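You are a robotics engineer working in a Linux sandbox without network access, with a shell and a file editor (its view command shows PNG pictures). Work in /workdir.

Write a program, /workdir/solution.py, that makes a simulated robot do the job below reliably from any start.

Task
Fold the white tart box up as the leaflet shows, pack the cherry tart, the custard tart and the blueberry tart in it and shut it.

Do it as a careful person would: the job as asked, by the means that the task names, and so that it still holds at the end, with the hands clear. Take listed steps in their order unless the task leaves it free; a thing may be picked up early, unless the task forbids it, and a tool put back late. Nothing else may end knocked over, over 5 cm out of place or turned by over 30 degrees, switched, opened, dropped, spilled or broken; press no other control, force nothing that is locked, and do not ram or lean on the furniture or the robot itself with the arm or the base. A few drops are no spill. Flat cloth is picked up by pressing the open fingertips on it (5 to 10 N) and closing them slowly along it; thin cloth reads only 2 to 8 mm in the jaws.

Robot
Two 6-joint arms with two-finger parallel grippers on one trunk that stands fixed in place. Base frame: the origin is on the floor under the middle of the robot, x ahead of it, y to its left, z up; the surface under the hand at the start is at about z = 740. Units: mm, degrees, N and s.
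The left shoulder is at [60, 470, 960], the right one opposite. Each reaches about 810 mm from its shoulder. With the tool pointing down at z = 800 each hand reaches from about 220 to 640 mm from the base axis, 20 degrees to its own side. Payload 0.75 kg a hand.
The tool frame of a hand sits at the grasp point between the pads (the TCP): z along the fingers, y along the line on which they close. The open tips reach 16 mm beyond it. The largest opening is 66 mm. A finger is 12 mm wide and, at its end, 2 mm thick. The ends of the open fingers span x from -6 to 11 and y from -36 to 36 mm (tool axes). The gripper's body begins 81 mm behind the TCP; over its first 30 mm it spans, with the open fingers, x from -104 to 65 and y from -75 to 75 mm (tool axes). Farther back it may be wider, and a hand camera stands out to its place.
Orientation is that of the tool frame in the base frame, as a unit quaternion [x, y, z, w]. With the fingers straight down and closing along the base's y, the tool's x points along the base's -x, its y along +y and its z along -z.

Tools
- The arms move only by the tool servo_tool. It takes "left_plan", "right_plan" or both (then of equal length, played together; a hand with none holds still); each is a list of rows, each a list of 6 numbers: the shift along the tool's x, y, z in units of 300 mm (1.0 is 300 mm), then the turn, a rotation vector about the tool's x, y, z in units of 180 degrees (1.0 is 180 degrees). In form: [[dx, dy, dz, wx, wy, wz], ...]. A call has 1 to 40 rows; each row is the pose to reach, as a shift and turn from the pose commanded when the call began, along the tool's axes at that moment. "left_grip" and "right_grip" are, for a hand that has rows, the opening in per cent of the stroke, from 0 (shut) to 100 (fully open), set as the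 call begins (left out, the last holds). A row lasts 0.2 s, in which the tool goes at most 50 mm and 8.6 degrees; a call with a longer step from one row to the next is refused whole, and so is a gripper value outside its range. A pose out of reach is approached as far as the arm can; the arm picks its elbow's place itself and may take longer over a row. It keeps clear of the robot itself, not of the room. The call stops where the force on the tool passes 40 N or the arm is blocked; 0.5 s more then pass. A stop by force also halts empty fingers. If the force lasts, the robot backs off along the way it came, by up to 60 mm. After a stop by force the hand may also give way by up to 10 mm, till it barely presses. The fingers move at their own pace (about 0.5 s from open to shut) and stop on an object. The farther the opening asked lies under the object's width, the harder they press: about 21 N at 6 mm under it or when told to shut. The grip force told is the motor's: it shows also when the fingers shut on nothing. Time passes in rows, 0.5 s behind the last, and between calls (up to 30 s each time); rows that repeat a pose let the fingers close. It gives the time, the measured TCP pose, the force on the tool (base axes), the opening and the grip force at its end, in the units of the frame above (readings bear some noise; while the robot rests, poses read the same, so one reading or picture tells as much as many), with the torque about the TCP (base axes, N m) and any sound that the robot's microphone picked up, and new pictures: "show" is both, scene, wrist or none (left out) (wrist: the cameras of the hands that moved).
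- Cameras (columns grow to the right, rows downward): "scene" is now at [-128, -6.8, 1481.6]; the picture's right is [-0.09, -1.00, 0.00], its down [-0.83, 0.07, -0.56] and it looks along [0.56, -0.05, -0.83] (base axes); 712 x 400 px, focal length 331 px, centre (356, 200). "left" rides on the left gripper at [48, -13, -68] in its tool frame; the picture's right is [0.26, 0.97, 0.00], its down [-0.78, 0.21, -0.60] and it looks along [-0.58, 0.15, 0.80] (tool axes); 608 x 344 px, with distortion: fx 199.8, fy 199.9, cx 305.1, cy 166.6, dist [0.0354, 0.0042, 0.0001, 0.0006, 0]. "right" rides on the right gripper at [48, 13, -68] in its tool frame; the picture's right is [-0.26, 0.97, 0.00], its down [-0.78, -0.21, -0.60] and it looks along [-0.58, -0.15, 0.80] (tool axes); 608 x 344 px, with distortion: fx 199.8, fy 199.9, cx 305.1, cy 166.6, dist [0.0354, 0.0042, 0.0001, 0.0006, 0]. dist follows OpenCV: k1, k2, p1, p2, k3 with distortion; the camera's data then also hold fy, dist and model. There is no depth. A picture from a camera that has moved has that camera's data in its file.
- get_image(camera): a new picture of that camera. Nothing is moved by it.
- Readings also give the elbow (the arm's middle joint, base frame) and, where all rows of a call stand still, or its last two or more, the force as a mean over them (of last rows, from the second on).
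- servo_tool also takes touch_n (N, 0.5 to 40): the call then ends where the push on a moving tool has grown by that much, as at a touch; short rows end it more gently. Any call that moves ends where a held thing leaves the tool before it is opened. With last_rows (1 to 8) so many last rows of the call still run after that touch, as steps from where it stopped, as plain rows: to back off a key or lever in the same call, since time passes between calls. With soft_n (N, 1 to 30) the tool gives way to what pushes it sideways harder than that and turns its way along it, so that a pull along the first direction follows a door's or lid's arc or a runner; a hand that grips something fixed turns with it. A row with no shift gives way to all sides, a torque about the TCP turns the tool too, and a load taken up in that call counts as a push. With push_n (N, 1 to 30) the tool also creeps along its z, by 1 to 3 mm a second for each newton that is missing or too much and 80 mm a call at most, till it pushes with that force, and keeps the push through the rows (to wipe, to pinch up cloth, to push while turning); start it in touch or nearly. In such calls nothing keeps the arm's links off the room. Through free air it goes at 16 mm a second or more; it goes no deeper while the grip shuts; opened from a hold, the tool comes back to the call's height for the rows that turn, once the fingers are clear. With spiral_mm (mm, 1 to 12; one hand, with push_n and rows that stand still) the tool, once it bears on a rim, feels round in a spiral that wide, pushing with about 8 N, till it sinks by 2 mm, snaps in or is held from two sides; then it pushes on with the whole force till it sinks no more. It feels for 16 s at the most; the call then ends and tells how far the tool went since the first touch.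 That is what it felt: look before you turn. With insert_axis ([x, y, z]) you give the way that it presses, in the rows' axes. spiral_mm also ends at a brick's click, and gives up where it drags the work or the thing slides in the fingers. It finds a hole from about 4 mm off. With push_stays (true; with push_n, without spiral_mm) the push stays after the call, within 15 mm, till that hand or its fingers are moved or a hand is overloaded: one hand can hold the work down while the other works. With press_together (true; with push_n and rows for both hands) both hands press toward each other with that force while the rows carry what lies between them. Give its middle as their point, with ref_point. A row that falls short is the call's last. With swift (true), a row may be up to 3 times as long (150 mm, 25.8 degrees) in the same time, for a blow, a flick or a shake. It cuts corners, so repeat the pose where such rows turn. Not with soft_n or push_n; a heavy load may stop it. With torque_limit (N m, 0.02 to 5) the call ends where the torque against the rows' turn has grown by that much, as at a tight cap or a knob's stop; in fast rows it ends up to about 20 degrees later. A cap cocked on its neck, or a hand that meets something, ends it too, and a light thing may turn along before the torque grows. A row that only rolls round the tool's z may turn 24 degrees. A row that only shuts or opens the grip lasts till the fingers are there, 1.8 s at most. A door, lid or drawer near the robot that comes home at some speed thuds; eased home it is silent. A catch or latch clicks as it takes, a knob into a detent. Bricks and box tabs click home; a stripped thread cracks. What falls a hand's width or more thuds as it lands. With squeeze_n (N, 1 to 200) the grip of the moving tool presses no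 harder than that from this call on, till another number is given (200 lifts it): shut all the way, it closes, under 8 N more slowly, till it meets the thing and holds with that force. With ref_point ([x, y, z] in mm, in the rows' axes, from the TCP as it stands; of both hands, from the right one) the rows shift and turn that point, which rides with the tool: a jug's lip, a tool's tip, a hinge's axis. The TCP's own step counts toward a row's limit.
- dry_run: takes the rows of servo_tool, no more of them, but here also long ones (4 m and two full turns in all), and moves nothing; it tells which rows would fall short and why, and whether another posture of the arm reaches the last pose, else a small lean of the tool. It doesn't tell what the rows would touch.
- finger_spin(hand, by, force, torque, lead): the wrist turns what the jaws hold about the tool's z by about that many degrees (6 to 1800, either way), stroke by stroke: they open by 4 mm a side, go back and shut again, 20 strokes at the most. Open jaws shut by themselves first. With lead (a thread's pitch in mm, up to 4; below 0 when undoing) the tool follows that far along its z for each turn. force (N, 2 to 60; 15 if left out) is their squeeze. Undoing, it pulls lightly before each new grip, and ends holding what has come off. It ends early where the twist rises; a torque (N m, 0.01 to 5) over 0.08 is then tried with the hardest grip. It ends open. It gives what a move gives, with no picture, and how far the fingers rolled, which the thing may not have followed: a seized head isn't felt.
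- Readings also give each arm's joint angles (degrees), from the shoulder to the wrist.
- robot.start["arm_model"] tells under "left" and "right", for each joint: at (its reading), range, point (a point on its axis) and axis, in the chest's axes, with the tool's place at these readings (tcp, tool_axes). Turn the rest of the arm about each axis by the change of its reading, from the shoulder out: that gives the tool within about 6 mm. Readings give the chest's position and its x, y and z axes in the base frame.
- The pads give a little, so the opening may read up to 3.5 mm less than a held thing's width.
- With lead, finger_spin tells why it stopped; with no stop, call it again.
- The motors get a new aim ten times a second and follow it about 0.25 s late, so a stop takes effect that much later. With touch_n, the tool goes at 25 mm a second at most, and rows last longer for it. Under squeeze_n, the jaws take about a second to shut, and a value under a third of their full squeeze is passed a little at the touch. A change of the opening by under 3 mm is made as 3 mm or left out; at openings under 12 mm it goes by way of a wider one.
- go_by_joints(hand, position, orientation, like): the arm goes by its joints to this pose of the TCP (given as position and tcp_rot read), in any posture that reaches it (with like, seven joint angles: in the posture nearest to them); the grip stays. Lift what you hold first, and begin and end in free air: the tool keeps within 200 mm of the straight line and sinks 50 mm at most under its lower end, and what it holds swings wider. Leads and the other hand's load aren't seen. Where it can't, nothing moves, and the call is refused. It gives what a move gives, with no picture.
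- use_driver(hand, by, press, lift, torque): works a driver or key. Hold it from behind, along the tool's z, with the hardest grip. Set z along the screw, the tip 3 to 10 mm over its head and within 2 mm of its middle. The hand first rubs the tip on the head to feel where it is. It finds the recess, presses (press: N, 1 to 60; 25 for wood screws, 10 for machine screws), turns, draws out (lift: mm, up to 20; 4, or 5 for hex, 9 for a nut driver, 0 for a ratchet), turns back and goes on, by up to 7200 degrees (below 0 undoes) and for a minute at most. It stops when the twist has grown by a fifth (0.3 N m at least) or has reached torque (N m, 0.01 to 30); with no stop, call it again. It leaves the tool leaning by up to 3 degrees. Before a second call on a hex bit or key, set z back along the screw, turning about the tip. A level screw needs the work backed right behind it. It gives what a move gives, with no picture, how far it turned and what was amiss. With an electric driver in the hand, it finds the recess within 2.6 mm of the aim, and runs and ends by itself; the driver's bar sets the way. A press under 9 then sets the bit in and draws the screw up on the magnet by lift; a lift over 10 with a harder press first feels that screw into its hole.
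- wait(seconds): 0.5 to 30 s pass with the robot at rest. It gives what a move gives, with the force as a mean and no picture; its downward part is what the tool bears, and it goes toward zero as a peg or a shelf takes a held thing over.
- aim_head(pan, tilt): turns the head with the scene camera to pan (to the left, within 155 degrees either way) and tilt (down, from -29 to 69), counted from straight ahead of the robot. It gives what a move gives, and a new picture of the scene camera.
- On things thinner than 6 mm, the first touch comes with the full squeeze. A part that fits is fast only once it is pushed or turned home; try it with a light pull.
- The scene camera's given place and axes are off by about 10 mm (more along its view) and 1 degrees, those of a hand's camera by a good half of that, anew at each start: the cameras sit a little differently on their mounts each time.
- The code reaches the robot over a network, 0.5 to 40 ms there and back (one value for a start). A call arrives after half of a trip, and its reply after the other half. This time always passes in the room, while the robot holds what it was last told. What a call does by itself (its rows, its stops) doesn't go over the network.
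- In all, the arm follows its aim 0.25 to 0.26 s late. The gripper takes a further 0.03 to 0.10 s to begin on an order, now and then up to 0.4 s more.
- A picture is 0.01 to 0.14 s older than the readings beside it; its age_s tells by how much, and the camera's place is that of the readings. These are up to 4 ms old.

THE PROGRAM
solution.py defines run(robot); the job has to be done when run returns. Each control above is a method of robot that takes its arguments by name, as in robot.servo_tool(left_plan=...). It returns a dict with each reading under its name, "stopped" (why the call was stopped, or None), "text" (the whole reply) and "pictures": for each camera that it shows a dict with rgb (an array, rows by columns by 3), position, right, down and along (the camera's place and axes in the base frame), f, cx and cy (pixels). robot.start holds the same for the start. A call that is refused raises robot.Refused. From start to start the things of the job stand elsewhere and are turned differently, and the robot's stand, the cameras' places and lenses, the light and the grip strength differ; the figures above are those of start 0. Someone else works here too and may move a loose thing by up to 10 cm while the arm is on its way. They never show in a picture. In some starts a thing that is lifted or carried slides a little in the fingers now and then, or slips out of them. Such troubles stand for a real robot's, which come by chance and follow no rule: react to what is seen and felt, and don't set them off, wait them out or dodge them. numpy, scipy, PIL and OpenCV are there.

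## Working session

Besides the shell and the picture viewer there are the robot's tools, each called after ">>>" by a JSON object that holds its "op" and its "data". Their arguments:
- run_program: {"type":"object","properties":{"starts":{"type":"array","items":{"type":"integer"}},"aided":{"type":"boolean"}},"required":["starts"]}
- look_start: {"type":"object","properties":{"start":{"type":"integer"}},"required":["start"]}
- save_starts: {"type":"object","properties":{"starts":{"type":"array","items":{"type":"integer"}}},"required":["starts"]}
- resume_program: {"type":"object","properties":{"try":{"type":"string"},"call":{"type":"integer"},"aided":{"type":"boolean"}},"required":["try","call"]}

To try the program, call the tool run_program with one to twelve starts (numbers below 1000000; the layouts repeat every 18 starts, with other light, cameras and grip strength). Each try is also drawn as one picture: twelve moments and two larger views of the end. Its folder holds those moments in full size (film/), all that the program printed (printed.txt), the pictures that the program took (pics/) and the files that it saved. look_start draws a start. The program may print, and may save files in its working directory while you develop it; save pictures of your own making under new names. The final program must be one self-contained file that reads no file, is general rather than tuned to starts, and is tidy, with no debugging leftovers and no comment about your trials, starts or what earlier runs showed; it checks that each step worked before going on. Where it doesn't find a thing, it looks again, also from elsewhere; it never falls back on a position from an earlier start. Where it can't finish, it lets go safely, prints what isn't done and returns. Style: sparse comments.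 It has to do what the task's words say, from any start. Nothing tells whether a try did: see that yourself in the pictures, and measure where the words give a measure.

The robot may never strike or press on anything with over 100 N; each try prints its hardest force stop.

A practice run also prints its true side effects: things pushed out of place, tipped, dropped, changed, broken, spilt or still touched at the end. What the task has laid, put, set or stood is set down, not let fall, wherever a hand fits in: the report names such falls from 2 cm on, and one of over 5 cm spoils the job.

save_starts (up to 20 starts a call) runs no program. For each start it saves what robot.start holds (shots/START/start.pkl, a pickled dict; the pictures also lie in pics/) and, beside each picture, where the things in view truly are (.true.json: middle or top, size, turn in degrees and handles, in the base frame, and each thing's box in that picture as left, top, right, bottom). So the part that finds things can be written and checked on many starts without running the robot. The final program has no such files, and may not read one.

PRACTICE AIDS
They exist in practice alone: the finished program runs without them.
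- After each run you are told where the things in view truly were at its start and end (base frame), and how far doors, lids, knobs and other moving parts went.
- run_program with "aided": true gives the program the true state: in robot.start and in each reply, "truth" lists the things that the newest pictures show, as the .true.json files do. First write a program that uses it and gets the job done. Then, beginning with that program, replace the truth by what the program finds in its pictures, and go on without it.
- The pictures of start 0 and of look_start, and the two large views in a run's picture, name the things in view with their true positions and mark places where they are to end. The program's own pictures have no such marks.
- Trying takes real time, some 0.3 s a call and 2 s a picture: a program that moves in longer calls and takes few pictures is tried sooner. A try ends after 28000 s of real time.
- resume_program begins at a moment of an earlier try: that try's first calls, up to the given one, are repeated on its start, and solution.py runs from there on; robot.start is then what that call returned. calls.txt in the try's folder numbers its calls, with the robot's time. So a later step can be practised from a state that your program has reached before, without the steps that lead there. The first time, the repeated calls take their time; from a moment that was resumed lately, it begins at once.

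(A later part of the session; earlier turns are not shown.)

>>> {"op": "run_program", "data": {"starts": [36,38,40,41,42,43,44,46,47,48,50,53], "aided": true}}

```text
start 36: the program ran to its end; ended at 1513 s after 903 calls; force stops 0; side effects: none; picture: runs/070_start36/film.png
truly, at the start (base frame, mm): white tart box middle [405.0, 266.0, 741.0], turned 67.0 degrees; cherry tart middle [355.0, 38.0, 751.0], turned 77.0 degrees; white tart box inside top [404.0, 267.0, 743.0], turned 67.0 degrees; custard tart middle [522.0, -59.0, 751.0], turned 163.0 degrees; blueberry tart middle [615.0, 45.0, 751.0], turned -29.0 degrees; white tart box right side middle [449.0, 368.0, 741.0], turned to -0.0 degrees (shut 90.0, open 0.0); leaflet middle [589.0, 468.0, 873.0], turned -38.0 degrees; white tart box right front ear middle [555.0, 322.0, 741.0], turned to -0.0 degrees (shut 90.0, open 0.0); white tart box front wall middle [511.0, 221.0, 741.0], turned to -0.0 degrees (shut 90.0, open 0.0); white tart box wall top middle [539.0, 209.0, 741.0], turned to -0.0 degrees (shut 90.0, open 0.0); white tart box inner wall middle [566.0, 197.0, 741.0], turned to -0.0 degrees (shut 90.0, open 0.0); white tart box right back ear middle [343.0, 413.0, 741.0], turned to 0.0 degrees (shut 90.0, open 0.0); white tart box back wall middle [299.0, 312.0, 741.0], turned to -0.0 degrees (shut 90.0, open 0.0); white tart box left side middle [361.0, 165.0, 741.0], turned to -0.0 degrees (shut 90.0, open 0.0); white tart box left front ear middle [467.0, 119.0, 741.0], turned to -0.0 degrees (shut 90.0, open 0.0); white tart box left back ear middle [256.0, 211.0, 741.0], turned to 0.0 degrees (shut 90.0, open 0.0)
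truly, at the end (base frame, mm): white tart box middle [431.0, -10.0, 741.0], turned 13.0 degrees; leaflet middle [589.0, 468.0, 873.0], turned -38.0 degrees; white tart box wall top middle [450.0, -94.0, 795.0], turned to 80.8 degrees (shut 90.0, open 0.0); white tart box front wall middle [451.0, -97.0, 768.0], turned to 89.5 degrees (shut 90.0, open 0.0); white tart box inner wall middle [449.0, -90.0, 769.0], turned to 98.3 degrees (shut 90.0, open 0.0); white tart box back wall middle [411.0, 78.0, 768.0], turned to 87.8 degrees (shut 90.0, open 0.0); white tart box left side middle [349.0, -28.0, 768.0], turned to 89.7 degrees (shut 90.0, open 0.0)
truly, parts that move: white tart box right side turns from 90 (shut) to 0 (open) degrees: -0 at the start, -0 to 146.9 on the way, 89.7 at the end; white tart box right front ear turns from 90 (shut) to 0 (open) degrees: -0 at the start, -27.9 to 150.6 on the way, 89.6 at the end; white tart box front wall turns from 90 (shut) to 0 (open) degrees: -0 at the start, -0.1 to 90.7 on the way, 89.5 at the end; white tart box wall top turns from 90 (shut) to 0 (open) degrees: -0 at the start, -0.3 to 97.5 on the way, 80.8 at the end; white tart box inner wall turns from 90 (shut) to 0 (open) degrees: -0 at the start, -0.3 to 109.3 on the way, 98.3 at the end; white tart box right back ear turns from 90 (shut) to 0 (open) degrees: 0 at the start, -27.9 to 148.4 on the way, 90 at the end; white tart box back wall turns from 90 (shut) to 0 (open) degrees: -0 at the start, -0.8 to 90.5 on the way, 87.8 at the end; white tart box left side turns from 90 (shut) to 0 (open) degrees: -0 at the start, -0 to 158.5 on the way, 89.7 at the end
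 -81) nbe=86 err [ 1.9 -5.3 -0.9] sh0.68
== 504 fold the far wing t1089
  NOTE 523 stopped in row 2 (left hand): the held thing left the tool
# 531 (388 -19 -82) fw=25 err [ 2.3 -5.1 -0.9] sh0.61
  NOTE 550 stopped in row 2 (left hand): the held thing left the tool
# 559 (385 -18 -82) fw=58 err [ 2.4 -5.  -0.6] sh0.61
# 584 (386 -18 -82) fw=93 err [ 3.  -4.2 -0.8] sh0.56
== 585 fold the near wing t1250
  tarts off 588 {'cu': array([-2., -9.]), 'ch': array([-4., -6.]), 'bl': array([ 4., -6.])}
  slide 588 to (435 -15 -82)
# 632 (435 -12 -82) nw=32 err [ 2.5 -5.3 -0.6] sh0.85
# 658 (433 -11 -82) nw=92 err [ 1.8 -6.3 -0.8] sh0.71 SAW nw=98/92
== 659 fold the flap t1392
  NOTE 678 stopped in row 2 (left hand): the held thing left the tool
# 686 (434 -19 -82) fla=32 err [ 2.2 -5.7 -0.8] sh0.85
# 712 (434 -19 -82) fla=62 err [ 2.  -5.7 -0.6] sh0.85
== 715 raise the back wall t1489
  tarts off 716 {'cu': array([-2., -9.]), 'ch': array([-4., -6.]), 'bl': array([ 4., -6.])}
  slide 716 to (435 -15 -76)
# 732 (431 -9 -76) err [ 1.1 -6.1 -1. ] sh0.78
# 752 (433 -7 -76) bac=17 err [ 1.4 -5.2 -1. ] sh0.77
# 769 (433 -7 -76) bac=38 err [ 1.6 -4.6 -0.5] sh0.74
== 776 pack t1649
  tarts off 777 {'cu': array([-2., -9.]), 'ch': array([-4., -6.]), 'bl': array([ 4., -6.])}
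  carry 783 cherry right [ 520. -190.] -> [401.  20.] slants [8, 8]
  tarts off 805 {'cu': array([-2., -9.]), 'bl': array([ 4., -6.]), 'ch': array([ 0., -6.])}
  carry 808 custard right [ 591. -210.] -> [413. -52.] slants [8, 8]
# 829 (431 -9 -77) err [ 1.7 -5.8 -1.1] sh0.83 SAW nw=94/90
  tarts off 830 {'bl': array([ 4., -6.]), 'ch': array([ 1., -6.]), 'cu': array([-1., -8.])}
  carry 833 blueberry left [577. 170.] -> [460.  -9.] slants [16, 16]
# 853 (431 -9 -77) err [ 1.5 -5.2 -1. ] sh0.83 SAW nw=94/90
  tarts off 854 {'ch': array([ 1., -6.]), 'cu': array([ 0., -7.]), 'bl': array([ 5., -8.])}
== 854 shut the lid t1781
# 866 (431 -9 -77) err [ 1.5 -5.7 -0.6] sh0.64 SAW nw=94/90
# 874 (431 -11 -77) lid=56 fla=59 err [ 0.8 -5.5 -0.9] sh0.67 SAW nw=94/90
    877 tipped d(-5 0 1.0) fla=59 nw=90 fw=92 l F[-1. -1.  1.] m[-2.  4. -1.] w54/0 r F[-1.  2.  0.] m[ 1.  1. -1.] w40/0
    888 tucked d(-9 2 1.6) nw=90 fw=92 l F[ 0. -0. -0.] m[-1.  3.  1.] w54/0 r F[-2.  2.  1.] m[-2.  2.  3.] w56/0
# 889 (432 -8 -77) lid=85 fla=92 err [ 1.9 -5.7 -0.9] sh0.56 SAW nw=94/90
# 903 (431 -10 -77) bac=88 lid=85 fla=85 nw=90 fw=92 err [ 2.4 -5.7 -1. ] sh0.82 SAW bac=83/88
The box is folded, packed and shut.
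calls 903 real 1916

start 38: the program ran to its end; ended at 1461 s after 880 calls; force stops 0; side effects: none; picture: runs/070_start38/film.png
truly, at the start (base frame, mm): white tart box middle [395.0, 27.0, 741.0], turned 18.0 degrees; cherry tart middle [568.0, -279.0, 751.0], turned 30.0 degrees; white tart box inside top [394.0, 29.0, 743.0], turned 18.0 degrees; custard tart middle [444.0, -247.0, 751.0], turned 32.0 degrees; blueberry tart middle [316.0, -269.0, 751.0], turned 1.0 degrees; white tart box left side middle [290.0, -8.0, 741.0], turned to -0.0 degrees (shut 90.0, open 0.0); white tart box back wall middle [358.0, 137.0, 741.0], turned to -0.0 degrees (shut 90.0, open 0.0); white tart box left back ear middle [254.0, 101.0, 741.0], turned to 0.0 degrees (shut 90.0, open 0.0); white tart box right side middle [500.0, 62.0, 741.0], turned to -0.0 degrees (shut 90.0, open 0.0); white tart box front wall middle [431.0, -83.0, 741.0], turned to -0.0 degrees (shut 90.0, open 0.0); white tart box left front ear middle [326.0, -117.0, 741.0], turned to -0.0 degrees (shut 90.0, open 0.0); white tart box inner wall middle [450.0, -139.0, 741.0], turned to -0.0 degrees (shut 90.0, open 0.0); white tart box right back ear middle [463.0, 171.0, 741.0], turned to 0.0 degrees (shut 90.0, open 0.0); white tart box wall top middle [441.0, -111.0, 741.0], turned to -0.0 degrees (shut 90.0, open 0.0); white tart box lid middle [323.0, 242.0, 741.0], turned to 0.0 degrees (shut 90.0, open 0.0); white tart box left lid wing middle [227.0, 213.0, 741.0], turned to 0.0 degrees (shut 90.0, open 0.0)
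truly, at the end (base frame, mm): white tart box wall top middle [448.0, -102.0, 795.0], turned to 81.2 degrees (shut 90.0, open 0.0); white tart box front wall middle [448.0, -105.0, 768.0], turned to 89.5 degrees (shut 90.0, open 0.0); white tart box inner wall middle [448.0, -98.0, 769.0], turned to 98.0 degrees (shut 90.0, open 0.0); white tart box back wall middle [427.0, 73.0, 768.0], turned to 87.7 degrees (shut 90.0, open 0.0)
truly, parts that move: white tart box left side turns from 90 (shut) to 0 (open) degrees: -0 at the start, -0 to 152.5 on the way, 89.5 at the end; white tart box back wall turns from 90 (shut) to 0 (open) degrees: -0 at the start, -1.6 to 90.5 on the way, 87.7 at the end; white tart box left back ear turns from 90 (shut) to 0 (open) degrees: 0 at the start, -49.3 to 149.6 on the way, 90.1 at the end; white tart box right side turns from 90 (shut) to 0 (open) degrees: -0 at the start, -0 to 157.5 on the way, 89.5 at the end; white tart box front wall turns from 90 (shut) to 0 (open) degrees: -0 at the start, -0.1 to 90.6 on the way, 89.5 at the end; white tart box left front ear turns from 90 (shut) to 0 (open) degrees: -0 at the start, -49.3 to 149.7 on the way, 89.6 at the end; white tart box inner wall turns from 90 (shut) to 0 (open) degrees: -0 at the start, -0.1 to 109.2 on the way, 98 at the end; white tart box right back ear turns from 90 (shut) to 0 (open) degrees: 0 at the start, -67.1 to 151.1 on the way, 90.1 at the end
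15
# 435 (398 -26 -81) err [0.2 0.4 0. ] sh0.71
# 447 (399 -26 -82) fbe=88 err [ 0.3 -0.6 -0.2] sh0.89
== 448 fold the near back ear t992
# 463 (400 -26 -82) nbe=86 err [-0.9 -0.6 -0.3] sh0.80 SAW nbe=75/86
# 467 (400 -26 -82) err [-0.5  0.  -0.3] sh0.87 SAW nbe=77/86
# 479 (399 -24 -82) nbe=88 err [-0.3 -0.3 -0.3] sh0.80
== 486 fold the far wing t1139
# 511 (393 -25 -82) fw=28 err [-0.6 -0.4 -0. ] sh0.72
# 536 (393 -24 -82) fw=92 err [-0.1 -1.  -0.1] sh0.78
== 537 fold the near wing t1252
  slide 540 to (435 -15 -82)
  NOTE 574 stopped in row 4 (left hand): the held thing left the tool
# 585 (441 -13 -82) nw=20 err [-1.1 -0.9 -0.2] sh0.94
# 613 (439 -13 -83) nw=51 err [-1.3 -1.3 -0.4] sh0.89
# 638 (438 -13 -83) nw=94 err [-1.1 -1.3  0. ] sh0.76 SAW nw=99/94
== 639 fold the flap t1445
# 642 (438 -13 -83) err [ 0.4 -1.2  0. ] sh0.92 SAW nw=98/94
# 666 (438 -16 -83) fla=32 err [-0.5 -0.9 -0.2] sh0.93 SAW nw=98/94
# 689 (439 -16 -82) fla=62 err [-1.2 -0.5 -0.2] sh0.91
== 692 raise the back wall t1540
# 702 (439 -16 -83) err [-0.6 -1.1 -0. ] sh0.71 SAW nw=101/94
# 713 (440 -16 -83) bac=17 err [-0.2 -0.6  0.3] sh0.66 SAW nw=100/90
# 717 (440 -16 -83) err [-0.8  1.  -0.3] sh0.72 SAW nw=98/90
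# 728 (440 -16 -83) bac=38 err [-1.5 -0.1 -0.4] sh0.69
== 735 pack t1661
  carry 739 cherry right [ 568. -280.] -> [408.  19.] slants [24, 24]
    w 31.8
pack the cherry tart: the fingers have missed the cherry tart
# 750 (439 -18 -83) err [-1.4 -1.5 -0.3] sh0.89 SAW nw=95/90
  carry 754 cherry right [ 514. -306.] -> [407.  16.] slants [24, 24]
  carry 774 custard right [ 364. -312.] -> [415. -54.] slants [8, 8]
  carry 796 blueberry right [ 317. -270.] -> [465. -16.] slants [16, 16]
  NOTE 804 stopped in row 9 (right hand): the held thing left the tool
pack the blueberry tart: the right hand was stopped (stopped in row 9 (right hand): the held thing left the tool; the commanded pose is now the measured one)
  carry 812 blueberry right [ 386. -140.] -> [465. -15.] slants [16, 16]
    w 49.3
== 831 shut the lid t1811
# 851 (438 -19 -84) lid=53 fla=62 err [-0.9 -0.2  0.2] sh0.59
    854 tipped d(0 1 -0.1) l F[-1. -0.  2.] m[-5.  8.  0.] w54/0 r F[ 0. -2. -1.] m[-1. -4.  1.] w40/0
    865 tucked d(-3 2 0.3) l F[-0. -1.  0.] m[-2.  5.  0.] w54/0 r F[ 0. -1. -1.] m[-3. -1.  2.] w56/0
# 866 (438 -16 -83) lid=85 fla=92 err [-1.  -1.3  0. ] sh0.63
# 880 (438 -16 -84) bac=88 lid=85 fla=86 nw=90 fw=90 err [-0.9 -1.5 -0.2] sh0.95
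The box is folded, packed and shut.
calls 880 real 1946

start 40: the program ran to its end; ended at 1526 s after 907 calls; force stops 1, the hardest at 40 N; side effects: none; picture: runs/070_start40/film.png
truly, at the start (base frame, mm): white tart box middle [437.0, 5.0, 741.0], turned -9.0 degrees; cherry tart middle [396.0, -294.0, 751.0], turned 25.0 degrees; white tart box inside top [437.0, 6.0, 743.0], turned -9.0 degrees; custard tart middle [588.0, -271.0, 751.0], turned 115.0 degrees; blueberry tart middle [295.0, -316.0, 751.0], turned 10.0 degrees; white tart box left side middle [327.0, 21.0, 741.0], turned to -0.0 degrees (shut 90.0, open 0.0); white tart box left front ear middle [310.0, -92.0, 741.0], turned to -0.0 degrees (shut 90.0, open 0.0); white tart box left back ear middle [345.0, 135.0, 741.0], turned to 0.0 degrees (shut 90.0, open 0.0); white tart box front wall middle [419.0, -110.0, 741.0], turned to -0.0 degrees (shut 90.0, open 0.0); white tart box wall top middle [415.0, -139.0, 741.0], turned to -0.0 degrees (shut 90.0, open 0.0); white tart box inner wall middle [410.0, -168.0, 741.0], turned to -0.0 degrees (shut 90.0, open 0.0); white tart box back wall middle [454.0, 119.0, 741.0], turned to -0.0 degrees (shut 90.0, open 0.0); white tart box right side middle [546.0, -12.0, 741.0], turned to -0.0 degrees (shut 90.0, open 0.0); white tart box left lid wing middle [372.0, 247.0, 741.0], turned to 0.0 degrees (shut 90.0, open 0.0); white tart box right front ear middle [529.0, -126.0, 741.0], turned to -0.0 degrees (shut 90.0, open 0.0); white tart box right back ear middle [563.0, 102.0, 741.0], turned to 0.0 degrees (shut 90.0, open 0.0)
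truly, at the end (base frame, mm): white tart box middle [437.0, -11.0, 741.0], turned 7.0 degrees; white tart box wall top middle [448.0, -96.0, 795.0], turned to 83.8 degrees (shut 90.0, open 0.0); white tart box front wall middle [448.0, -99.0, 768.0], turned to 89.5 degrees (shut 90.0, open 0.0); white tart box inner wall middle [447.0, -92.0, 769.0], turned to 95.4 degrees (shut 90.0, open 0.0); white tart box back wall middle [425.0, 79.0, 768.0], turned to 87.8 degrees (shut 90.0, open 0.0)
truly, parts that move: white tart box left side turns from 90 (shut) to 0 (open) degrees: -0 at the start, -0 to 157.7 on the way, 90.4 at the end; white tart box left front ear turns from 90 (shut) to 0 (open) degrees: -0 at the start, -67.9 to 150.6 on the way, 89.6 at the end; white tart box left back ear turns from 90 (shut) to 0 (open) degrees: 0 at the start, -67.8 to 147.4 on the way, 90 at the end; white tart box front wall turns from 90 (shut) to 0 (open) degrees: -0 at the start, -0.3 to 91.1 on the way, 89.5 at the end; white tart box wall top turns from 90 (shut) to 0 (open) degrees: -0 at the start, -1.2 to 96.8 on the way, 83.8 at the end; white tart box inner wall turns from 90 (shut) to 0 (open) degrees: -0 at the start, -0.2 to 100.9 on the way, 95.4 at the end; white tart box back wall turns from 90 (shut) to 0 (open) degrees: -0 at the start, -1.2 to 90.5 on the way, 87.8 at the end; white tart box right side turns from 90 (shut) to 0 (open) degrees: -0 at the start, -0 to 146.8 on the way, 90 at the end
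-0.3] sh0.72 SAW fw=87/93
# 597 (398 -28 -82) err [ 2.6 -2.7 -0.2] sh0.72 SAW fw=86/93
  NOTE 613 stopped in row 2 (left hand): the force on the tool passed its limit at 40 N 
fold the far wing: the left hand was stopped (stopped in row 2 (left hand): the force on the tool passed its limit at 40 N (the readings are from after the stop); the commanded pose is now the measured one)
# 618 (347 -25 -81) fw=95 err [ 1.5 -3.  -0.3] sh0.87
== 618 fold the near wing t1357
  slide 619 to (435 -15 -82)
  NOTE 653 stopped in row 2 (left hand): the held thing left the tool
# 661 (436 -10 -83) nw=35 err [ 2.  -2.2 -0.2] sh0.90
# 685 (434 -9 -83) nw=93 err [ 1.5 -2.6 -0.4] sh0.82 SAW nw=103/93
== 686 fold the flap t1492
# 690 (434 -9 -83) err [ 2.3 -2.9 -0.4] sh0.88 SAW nw=102/93
# 714 (435 -9 -83) fla=36 err [ 2.4 -3.2 -0.1] sh0.88 SAW nw=101/93
# 718 (435 -9 -83) err [ 2.9 -2.6 -0.1] sh0.90 SAW nw=100/93
# 736 (435 -9 -82) fla=61 err [ 2.4 -2.7 -0.3] sh0.92 SAW nw=99/93
== 739 raise the back wall t1592
# 742 (435 -9 -82) err [ 1.7 -3.1 -0.2] sh0.90 SAW nw=99/93
# 749 (435 -9 -83) err [ 2.6 -2.  -0.1] sh0.74 SAW nw=99/93
# 762 (436 -9 -83) bac=16 err [ 2.1 -2.6 -0.2] sh0.76 SAW nw=99/91
# 766 (436 -9 -83) err [ 2.2 -2.2 -0.2] sh0.76 SAW nw=98/91
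# 778 (437 -9 -83) bac=38 err [ 0.8 -2.1 -0.4] sh0.88
== 785 pack t1712
  carry 789 cherry right [ 362. -306.] -> [407.  23.] slants [24, 24]
# 809 (437 -9 -83) err [ 0.6 -3.2 -0.5] sh0.91 SAW nw=97/91
  carry 813 custard right [ 589. -274.] -> [416. -47.] slants [8, 8]
# 833 (437 -9 -83) err [ 0.9 -3.1 -0.4] sh0.90 SAW nw=97/91
  carry 837 blueberry right [ 296. -316.] -> [466.  -9.] slants [16, 16]
# 857 (437 -9 -83) err [ 1.  -3.2 -0.4] sh0.89 SAW nw=97/91
  tarts off 858 {'ch': array([2., 2.]), 'cu': array([ 1., -1.]), 'bl': array([ 6., -2.])}
== 858 shut the lid t1835
# 861 (437 -9 -83) err [ 1.4 -2.7 -0.4] sh0.85 SAW nw=97/91
# 870 (437 -9 -83) err [ 1.  -3.  -0.2] sh0.66 SAW nw=97/91
# 878 (436 -10 -83) lid=58 fla=60 err [ 1.4 -1.6 -0.4] sh0.71 SAW nw=96/91
    881 tipped d(-2 -1 0.4) top=84 inn=95 nw=91 fw=93 l F[-0.  0.  0.] m[-3.  6.  0.] w54/0 r F[-2.  2. -0.] m[ 0.  1. -1.] w40/0
    892 tucked d(-2 -1 0.6) top=84 inn=95 nw=91 fw=93 l F[-0.  0. -0.] m[-1.  3.  1.] w54/0 r F[-1.  0.  0.] m[-2.  0.  1.] w56/1
# 893 (437 -11 -83) lid=86 fla=92 err [ 2.1 -2.9 -0.1] sh0.64 SAW nw=96/91
# 907 (437 -10 -83) bac=88 lid=86 fla=85 nw=91 fw=93 err [ 0.8 -3.6 -0.6] sh0.92
The box is folded, packed and shut.
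calls 907 real 1977

start 41: the program ran to its end; ended at 1640 s after 968 calls; force stops 0; side effects: none; picture: runs/070_start41/film.png
truly, at the start (base frame, mm): white tart box middle [316.0, 259.0, 741.0], turned 33.0 degrees; cherry tart middle [455.0, -103.0, 751.0], turned -141.0 degrees; white tart box inside top [315.0, 260.0, 743.0], turned 33.0 degrees; custard tart middle [569.0, 186.0, 751.0], turned -167.0 degrees; blueberry tart middle [546.0, 27.0, 751.0], turned 23.0 degrees; white tart box left front ear middle [286.0, 102.0, 741.0], turned to -0.0 degrees (shut 90.0, open 0.0); white tart box front wall middle [379.0, 162.0, 741.0], turned to -0.0 degrees (shut 90.0, open 0.0); white tart box right side middle [408.0, 319.0, 741.0], turned to -0.0 degrees (shut 90.0, open 0.0); white tart box inner wall middle [412.0, 112.0, 741.0], turned to -0.0 degrees (shut 90.0, open 0.0); white tart box left side middle [223.0, 198.0, 741.0], turned to -0.0 degrees (shut 90.0, open 0.0); white tart box wall top middle [395.0, 137.0, 741.0], turned to -0.0 degrees (shut 90.0, open 0.0); white tart box right front ear middle [471.0, 223.0, 741.0], turned to -0.0 degrees (shut 90.0, open 0.0); white tart box back wall middle [252.0, 356.0, 741.0], turned to -0.0 degrees (shut 90.0, open 0.0); white tart box right back ear middle [345.0, 416.0, 741.0], turned to 0.0 degrees (shut 90.0, open 0.0); leaflet middle [604.0, 429.0, 873.0], turned -46.0 degrees; white tart box lid middle [192.0, 448.0, 741.0], turned to 0.0 degrees (shut 90.0, open 0.0)
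truly, at the end (base frame, mm): white tart box middle [419.0, -19.0, 741.0], turned 15.0 degrees; leaflet middle [604.0, 429.0, 873.0], turned -46.0 degrees; white tart box wall top middle [441.0, -102.0, 795.0], turned to 80.5 degrees (shut 90.0, open 0.0); white tart box front wall middle [442.0, -105.0, 768.0], turned to 89.5 degrees (shut 90.0, open 0.0); white tart box inner wall middle [440.0, -98.0, 769.0], turned to 98.6 degrees (shut 90.0, open 0.0); white tart box back wall middle [396.0, 69.0, 768.0], turned to 87.8 degrees (shut 90.0, open 0.0); white tart box left side middle [338.0, -40.0, 768.0], turned to 90.0 degrees (shut 90.0, open 0.0)
truly, parts that move: white tart box left front ear turns from 90 (shut) to 0 (open) degrees: -0 at the start, -58.4 to 150.7 on the way, 89.6 at the end; white tart box front wall turns from 90 (shut) to 0 (open) degrees: -0 at the start, -0.1 to 90.5 on the way, 89.5 at the end; white tart box right side turns from 90 (shut) to 0 (open) degrees: -0 at the start, -0 to 159.4 on the way, 90.6 at the end; white tart box inner wall turns from 90 (shut) to 0 (open) degrees: -0 at the start, -0 to 109 on the way, 98.6 at the end; white tart box left side turns from 90 (shut) to 0 (open) degrees: -0 at the start, -0 to 154.8 on the way, 90 at the end; white tart box wall top turns from 90 (shut) to 0 (open) degrees: -0 at the start, -1.1 to 97.4 on the way, 80.5 at the end; white tart box right front ear turns from 90 (shut) to 0 (open) degrees: -0 at the start, -73.5 to 150.1 on the way, 89.6 at the end; white tart box back wall turns from 90 (shut) to 0 (open) degrees: -0 at the start, -1.1 to 90.5 on the way, 87.8 at the end
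.2 1.  0.2] sh0.52
# 583 (366 -28 -74) fw=43 err [8.8 1.2 0.4] sh0.47
# 587 (366 -28 -74) err [8.9 1.2 0.4] sh0.55
# 606 (365 -28 -73) fw=92 err [9.1 0.6 0.3] sh0.48 SAW fw=87/92
# 610 (365 -28 -73) err [8.7 1.1 0.3] sh0.53 SAW fw=87/92
# 628 (366 -27 -73) fw=96 err [8.  0.6 0.1] sh0.51
== 629 fold the near wing t1433
  tarts off 632 {'cu': array([6., 2.]), 'ch': array([9., 2.]), 'bl': array([10.,  2.])}
  slide 632 to (435 -15 -82)
# 674 (421 -19 -82) nw=9 err [6.7 0.2 0.1] sh0.88
# 701 (423 -19 -83) nw=41 err [7.6 1.4 0.2] sh0.64
# 724 (421 -18 -83) nw=92 err [7.5 0.3 0.2] sh0.71 SAW nw=98/92
== 725 fold the flap t1617
# 728 (421 -18 -83) err [8.2 0.3 0.3] sh0.84 SAW nw=97/92
# 753 (423 -28 -83) fla=28 err [7.6 0.6 0.2] sh0.86 SAW nw=97/92
# 757 (423 -28 -83) err [8.1 0.6 0.4] sh0.86 SAW nw=97/92
# 778 (423 -28 -83) fla=61 err [8.1 0.9 0.1] sh0.85 SAW nw=97/92
== 781 raise the back wall t1701
  tarts off 782 {'cu': array([6., 2.]), 'ch': array([9., 2.]), 'bl': array([10.,  2.])}
  slide 782 to (435 -15 -76)
# 785 (423 -28 -83) err [ 9.6 -0.1  0.2] sh0.65 SAW nw=96/92
# 802 (421 -16 -76) err [ 6.9  0.9 -0. ] sh0.83
# 811 (421 -16 -76) err [8.8 0.8 0.3] sh0.63
# 824 (420 -15 -75) bac=19 err [9.4 1.7 0.3] sh0.61
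# 828 (420 -15 -75) err [7.9 1.3 0.2] sh0.64
# 841 (421 -15 -75) bac=38 err [ 6.4  1.  -0.3] sh0.69
== 848 pack t1861
  tarts off 849 {'cu': array([6., 2.]), 'ch': array([9., 2.]), 'bl': array([10.,  2.])}
  carry 852 cherry right [ 587. -220.] -> [393.  16.] slants [16, 16]
  tarts off 873 {'cu': array([6., 2.]), 'bl': array([10.,  2.]), 'ch': array([6., 5.])}
  carry 876 custard left [580. 188.] -> [409. -54.] slants [24, 24]
  tarts off 897 {'bl': array([10.,  2.]), 'ch': array([7., 5.]), 'cu': array([ 9., -3.])}
  carry 900 blueberry left [570.  93.] -> [453. -10.] slants [33, 33]
  tarts off 921 {'ch': array([7., 5.]), 'cu': array([ 9., -3.]), 'bl': array([14.,  3.])}
== 921 shut the lid t1985
# 931 (419 -17 -76) err [6.7 0.5 0.1] sh0.61 SAW fw=85/90
# 939 (419 -19 -76) lid=55 fla=61 err [ 7.5  1.9 -0.2] sh0.63
    942 tipped d(0 -8 0.2) nw=92 fw=90 l F[-1.  1.  1.] m[-1.  2.  1.] w54/0 r F[-0.  1. -0.] m[-0.  2.  0.] w40/0
    953 tucked d(-1 -7 0.4) nw=92 fw=90 l F[-0.  1. -1.] m[ 1. -2.  2.] w54/0 r F[ 1. -0. -0.] m[-1.  1.  3.] w56/0
# 954 (420 -18 -75) lid=85 fla=93 err [8.2 0.6 0.4] sh0.52
# 968 (419 -19 -75) bac=88 lid=85 fla=85 nw=92 fw=90 err [ 6.9  0.3 -0.5] sh0.89 SAW bac=83/88
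The box is folded, packed and shut.
calls 968 real 2119

start 42: the program ran to its end; ended at 1450 s after 873 calls; force stops 1, the hardest at 40 N; side effects: none; picture: runs/070_start42/film.png
truly, at the start (base frame, mm): white tart box middle [398.0, 47.0, 741.0], turned 12.0 degrees; cherry tart middle [324.0, -234.0, 751.0], turned 120.0 degrees; white tart box inside top [398.0, 49.0, 743.0], turned 12.0 degrees; custard tart middle [427.0, -218.0, 751.0], turned 20.0 degrees; blueberry tart middle [676.0, -257.0, 751.0], turned 104.0 degrees; white tart box left side middle [290.0, 24.0, 741.0], turned to -0.0 degrees (shut 90.0, open 0.0); white tart box left back ear middle [266.0, 136.0, 741.0], turned to 0.0 degrees (shut 90.0, open 0.0); white tart box back wall middle [374.0, 160.0, 741.0], turned to -0.0 degrees (shut 90.0, open 0.0); white tart box left front ear middle [314.0, -89.0, 741.0], turned to -0.0 degrees (shut 90.0, open 0.0); white tart box front wall middle [423.0, -66.0, 741.0], turned to -0.0 degrees (shut 90.0, open 0.0); white tart box left lid wing middle [252.0, 251.0, 741.0], turned to 0.0 degrees (shut 90.0, open 0.0); white tart box wall top middle [429.0, -95.0, 741.0], turned to -0.0 degrees (shut 90.0, open 0.0); white tart box inner wall middle [435.0, -124.0, 741.0], turned to -0.0 degrees (shut 90.0, open 0.0); white tart box right side middle [507.0, 70.0, 741.0], turned to -0.0 degrees (shut 90.0, open 0.0); white tart box lid middle [351.0, 268.0, 741.0], turned to -0.0 degrees (shut 90.0, open 0.0); white tart box right back ear middle [482.0, 183.0, 741.0], turned to 0.0 degrees (shut 90.0, open 0.0)
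truly, at the end (base frame, mm): white tart box wall top middle [445.0, -112.0, 795.0], turned to 79.7 degrees (shut 90.0, open 0.0); white tart box front wall middle [445.0, -116.0, 768.0], turned to 89.6 degrees (shut 90.0, open 0.0); white tart box inner wall middle [444.0, -109.0, 770.0], turned to 99.4 degrees (shut 90.0, open 0.0); white tart box back wall middle [419.0, 62.0, 768.0], turned to 88.1 degrees (shut 90.0, open 0.0); white tart box left side middle [349.0, -40.0, 768.0], turned to 89.8 degrees (shut 90.0, open 0.0)
truly, parts that move: white tart box left side turns from 90 (shut) to 0 (open) degrees: -0 at the start, -0 to 147 on the way, 89.8 at the end; white tart box left back ear turns from 90 (shut) to 0 (open) degrees: 0 at the start, -27.9 to 149.3 on the way, 90 at the end; white tart box back wall turns from 90 (shut) to 0 (open) degrees: -0 at the start, -0.9 to 90.5 on the way, 88.1 at the end; white tart box left front ear turns from 90 (shut) to 0 (open) degrees: -0 at the start, -28 to 149.8 on the way, 89.6 at the end; white tart box front wall turns from 90 (shut) to 0 (open) degrees: -0 at the start, -0.1 to 91.5 on the way, 89.6 at the end; white tart box left lid wing turns from 90 (shut) to 0 (open) degrees: 0 at the start, 0 to 156.6 on the way, 90.2 at the end; white tart box wall top turns from 90 (shut) to 0 (open) degrees: -0 at the start, -0 to 95.9 on the way, 79.7 at the end; white tart box inner wall turns from 90 (shut) to 0 (open) degrees: -0 at the start, -0 to 103.3 on the way, 99.4 at the end
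hand was stopped (stopped in row 4 (left hand): the force on the tool passed its limit at 40 N (the readings are from after the stop); the commanded pose is now the measured one)
# 405 (394 -5 -82) fro=36 top=1 inn=20 ns=86 nfe=87 fs=86 ffe=87 err [-2.5 -1.   0.2] sh0.86
  NOTE 434 stopped in row 4 (right hand): the held thing left the tool
  NOTE 438 stopped in row 2 (right hand): the held thing left the tool
  NOTE 446 heard: click, click
# 449 (396 -3 -82) fro=90 top=80 inn=100 ns=89 nfe=90 fs=89 ffe=90 err [-2.  -1.7  0.5] sh0.78
== 456 fold the far back ear t925
# 468 (395 -2 -82) err [-1.   0.7  0.4] sh0.60
# 477 (394 -1 -81) fbe=87 err [-1.  -0.3  0.5] sh0.81 SAW fbe=82/87
== 478 fold the near back ear t992
# 481 (394 -1 -81) err [-2.1  0.   0.3] sh0.60 SAW fbe=82/87
# 491 (395 -1 -81) nbe=86 err [-1.8 -0.2  0.4] sh0.74 SAW nbe=82/86
== 498 fold the far wing t1069
  NOTE 517 stopped in row 2 (left hand): the held thing left the tool
# 525 (389 -3 -80) fw=26 err [-1.3 -0.6  0.6] sh0.71
# 552 (389 -3 -80) fw=92 err [-1.1 -0.9  0.6] sh0.63
== 553 fold the near wing t1180
  slide 556 to (435 -15 -82)
# 572 (434 -15 -82) err [-2.1  0.8  0.1] sh0.77
# 597 (433 -15 -82) nw=8 err [-1.5 -0.1  0.2] sh0.77
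# 625 (433 -15 -82) nw=41 err [-1.8  0.2  0.2] sh0.74
# 650 (431 -14 -82) nw=92 err [-1.6 -0.7  0.4] sh0.78
== 651 fold the flap t1353
  NOTE 672 stopped in row 2 (left hand): the held thing left the tool
# 680 (432 -24 -81) fla=37 err [-1.3  0.3  0.2] sh0.92
# 706 (433 -25 -81) fla=64 err [-1.   0.2  0.3] sh0.92
== 709 raise the back wall t1447
# 721 (433 -25 -81) err [-1.  -0.1  0.4] sh0.68 SAW nw=97/92
# 732 (433 -24 -82) bac=18 err [-1.4  0.5  0.1] sh0.70 SAW nw=96/90
# 746 (434 -24 -82) bac=38 err [-2.7  0.3  0.6] sh0.71
== 753 pack t1568
  carry 757 cherry right [ 293. -242.] -> [399.  10.] slants [8, 8]
  carry 781 custard right [ 364. -290.] -> [408. -63.] slants [8, 8]
  carry 804 blueberry right [ 676. -254.] -> [457. -23.] slants [24, 24]
== 825 shut the lid t1673
# 844 (432 -27 -82) lid=57 fla=64 err [-1.1 -0.3  0.7] sh0.65
    847 tipped d(0 1 -0.7) nw=90 fw=91 l F[-0.  1.  0.] m[-3.  5.  1.] w54/0 r F[-0. -1. -1.] m[ 1. -1. -0.] w40/0
    858 tucked d(-1 1 -0.2) nw=90 fw=91 l F[-0.  0. -0.] m[-2.  2.  1.] w54/0 r F[-1.  1.  0.] m[-1.  2.  1.] w56/1
# 859 (432 -27 -81) lid=84 fla=93 err [-2.6 -0.8  0.6] sh0.61
# 873 (432 -27 -81) bac=88 lid=84 fla=86 nw=90 fw=91 err [-2.1 -1.6 -0.1] sh0.89
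The box is folded, packed and shut.
calls 873 real 1801

start 43: the program ran to its end; ended at 1591 s after 983 calls; force stops 2, the hardest at 45 N; side effects: none; picture: runs/070_start43/film.png
truly, at the start (base frame, mm): white tart box middle [409.0, 273.0, 741.0], turned 44.0 degrees; cherry tart middle [339.0, -10.0, 751.0], turned -8.0 degrees; white tart box inside top [408.0, 275.0, 743.0], turned 44.0 degrees; custard tart middle [513.0, -42.0, 751.0], turned 33.0 degrees; blueberry tart middle [605.0, 80.0, 751.0], turned 79.0 degrees; white tart box back wall middle [328.0, 356.0, 741.0], turned to -0.0 degrees (shut 90.0, open 0.0); white tart box right side middle [488.0, 351.0, 741.0], turned to -0.0 degrees (shut 90.0, open 0.0); white tart box right back ear middle [408.0, 433.0, 741.0], turned to 0.0 degrees (shut 90.0, open 0.0); leaflet middle [591.0, 480.0, 873.0], turned -38.0 degrees; white tart box left front ear middle [411.0, 114.0, 741.0], turned to -0.0 degrees (shut 90.0, open 0.0); white tart box left side middle [330.0, 196.0, 741.0], turned to -0.0 degrees (shut 90.0, open 0.0); white tart box left back ear middle [250.0, 278.0, 741.0], turned to 0.0 degrees (shut 90.0, open 0.0); white tart box lid middle [251.0, 435.0, 741.0], turned to 0.0 degrees (shut 90.0, open 0.0); white tart box front wall middle [491.0, 191.0, 741.0], turned to -0.0 degrees (shut 90.0, open 0.0); white tart box right lid wing middle [320.0, 508.0, 741.0], turned to 0.0 degrees (shut 90.0, open 0.0); white tart box right front ear middle [569.0, 269.0, 741.0], turned to -0.0 degrees (shut 90.0, open 0.0)
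truly, at the end (base frame, mm): white tart box middle [433.0, -30.0, 741.0], turned 7.0 degrees; leaflet middle [591.0, 480.0, 873.0], turned -38.0 degrees; white tart box wall top middle [444.0, -116.0, 795.0], turned to 80.4 degrees (shut 90.0, open 0.0); white tart box front wall middle [444.0, -119.0, 768.0], turned to 89.6 degrees (shut 90.0, open 0.0); white tart box inner wall middle [443.0, -112.0, 769.0], turned to 98.7 degrees (shut 90.0, open 0.0); white tart box back wall middle [421.0, 59.0, 768.0], turned to 87.8 degrees (shut 90.0, open 0.0); white tart box left side middle [349.0, -41.0, 768.0], turned to 89.6 degrees (shut 90.0, open 0.0)
truly, parts that move: white tart box back wall turns from 90 (shut) to 0 (open) degrees: -0 at the start, -1 to 90.5 on the way, 87.8 at the end; white tart box right side turns from 90 (shut) to 0 (open) degrees: -0 at the start, -0 to 146.9 on the way, 90.7 at the end; white tart box right back ear turns from 90 (shut) to 0 (open) degrees: 0 at the start, -27.9 to 149.8 on the way, 87.1 at the end; white tart box left front ear turns from 90 (shut) to 0 (open) degrees: -0 at the start, -28.7 to 149.5 on the way, 89.6 at the end; white tart box left side turns from 90 (shut) to 0 (open) degrees: -0 at the start, -0 to 147 on the way, 89.6 at the end; white tart box left back ear turns from 90 (shut) to 0 (open) degrees: 0 at the start, -28.7 to 150.1 on the way, 90.1 at the end; white tart box lid turns from 90 (shut) to 0 (open) degrees: 0 at the start, -1.3 to 94.5 on the way, 94.5 at the end; white tart box front wall turns from 90 (shut) to 0 (open) degrees: -0 at the start, -0.1 to 90.6 on the way, 89.6 at the end
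eld thing left the tool
  NOTE 484 heard: click, click
# 488 (397 -31 -82) fro=90 top=80 inn=99 ns=90 nfe=90 fs=89 ffe=90 err [0.7 0.7 0. ] sh0.81
== 495 fold the far back ear t995
# 498 (394 -28 -82) err [ 1.7 -0.9  0. ] sh0.78
# 505 (394 -28 -82) err [2.1 1.8 0.1] sh0.64
# 516 (395 -28 -83) fbe=87 err [0.5 0.9 0.1] sh0.78
== 517 fold the near back ear t1062
# 532 (394 -26 -82) nbe=87 err [-0.6  1.2 -0.3] sh0.70
== 539 fold the far wing t1143
  NOTE 555 stopped in row 3 (left hand): the held thing left the tool
# 566 (389 -27 -82) fw=19 err [0.3 1.  0.3] sh0.64
# 592 (388 -27 -81) fw=50 err [1.1 0.9 0.1] sh0.64
# 617 (389 -26 -81) fw=94 err [ 0.1  0.5 -0.1] sh0.66
== 618 fold the near wing t1304
  slide 621 to (435 -15 -82)
  NOTE 653 stopped in row 3 (left hand): the held thing left the tool
# 664 (432 -11 -83) nw=19 err [ 0.2  0.7 -0.1] sh0.90
# 693 (434 -11 -83) nw=48 err [ 0.3  0.6 -0.2] sh0.89
# 718 (433 -11 -84) nw=92 err [-0.1  0.1 -0. ] sh0.74 SAW nw=98/92
== 719 fold the flap t1486
# 722 (433 -11 -84) err [ 0.5  0.6 -0. ] sh0.88 SAW nw=97/92
# 746 (431 -9 -83) fla=2 err [ 0.6  0.4 -0.1] sh0.90
# 772 (432 -9 -83) fla=28 err [ 0.6  0.2 -0.1] sh0.89
# 798 (432 -9 -83) fla=61 err [ 0.3  0.4 -0.1] sh0.88
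== 801 raise the back wall t1616
  slide 802 to (435 -30 -82)
# 845 (435 -30 -82) bac=17 err [ 0.1 -0.2  0. ] sh0.82
# 862 (435 -29 -83) bac=38 err [-0.4  2.7  0.3] sh0.75
== 869 pack t1764
  carry 873 cherry right [ 539. -262.] -> [404.   8.] slants [8, 8]
# 890 (434 -30 -83) err [-0.6  0.1 -0.2] sh0.85
  carry 894 custard right [ 591. -214.] -> [412. -65.] slants [8, 8]
    w 48.0
# 911 (434 -30 -83) err [-0.2 -0.2 -0.2] sh0.84 SAW nw=94/90
  carry 915 blueberry left [620. 255.] -> [462. -27.] slants [16, 16]
# 935 (434 -30 -83) err [-0.3 -0.2 -0.3] sh0.85 SAW nw=94/90
== 936 shut the lid t1884
# 939 (434 -30 -83) err [ 0.5  0.  -0. ] sh0.79 SAW nw=95/90
# 945 (434 -30 -83) err [ 0.  -0.4 -0.4] sh0.57 SAW nw=95/90
# 953 (433 -32 -83) lid=54 fla=61 err [ 0.7  0.4 -0.1] sh0.62 SAW nw=95/90
    956 tipped d(1 -1 -0.1) bac=90 lid=54 nw=90 fw=94 fbe=87 l F[-1.  1. -0.] m[-4.  8.  3.] w54/0 r F[ 0.  0. -1.] m[ 1. -0. -2.] w40/0
    968 tucked d(-2 -1 -0.1) nw=90 fw=94 fbe=87 l F[1. 1. 0.] m[-2.  3.  3.] w54/0 r F[ 1. -1. -0.] m[-1.  1.  3.] w56/0
# 969 (433 -30 -83) lid=86 fla=92 err [ 0.6  0.8 -0. ] sh0.54 SAW nw=95/90
# 983 (433 -30 -83) bac=88 lid=86 fla=85 nw=90 fw=94 err [ 0.7 -0.4 -0.2] sh0.83
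The box is folded, packed and shut.
calls 983 real 2015

start 44: the program ran to its end; ended at 945 s after 554 calls; force stops 3, the hardest at 53 N; side effects: none; picture: runs/070_start44/film.png
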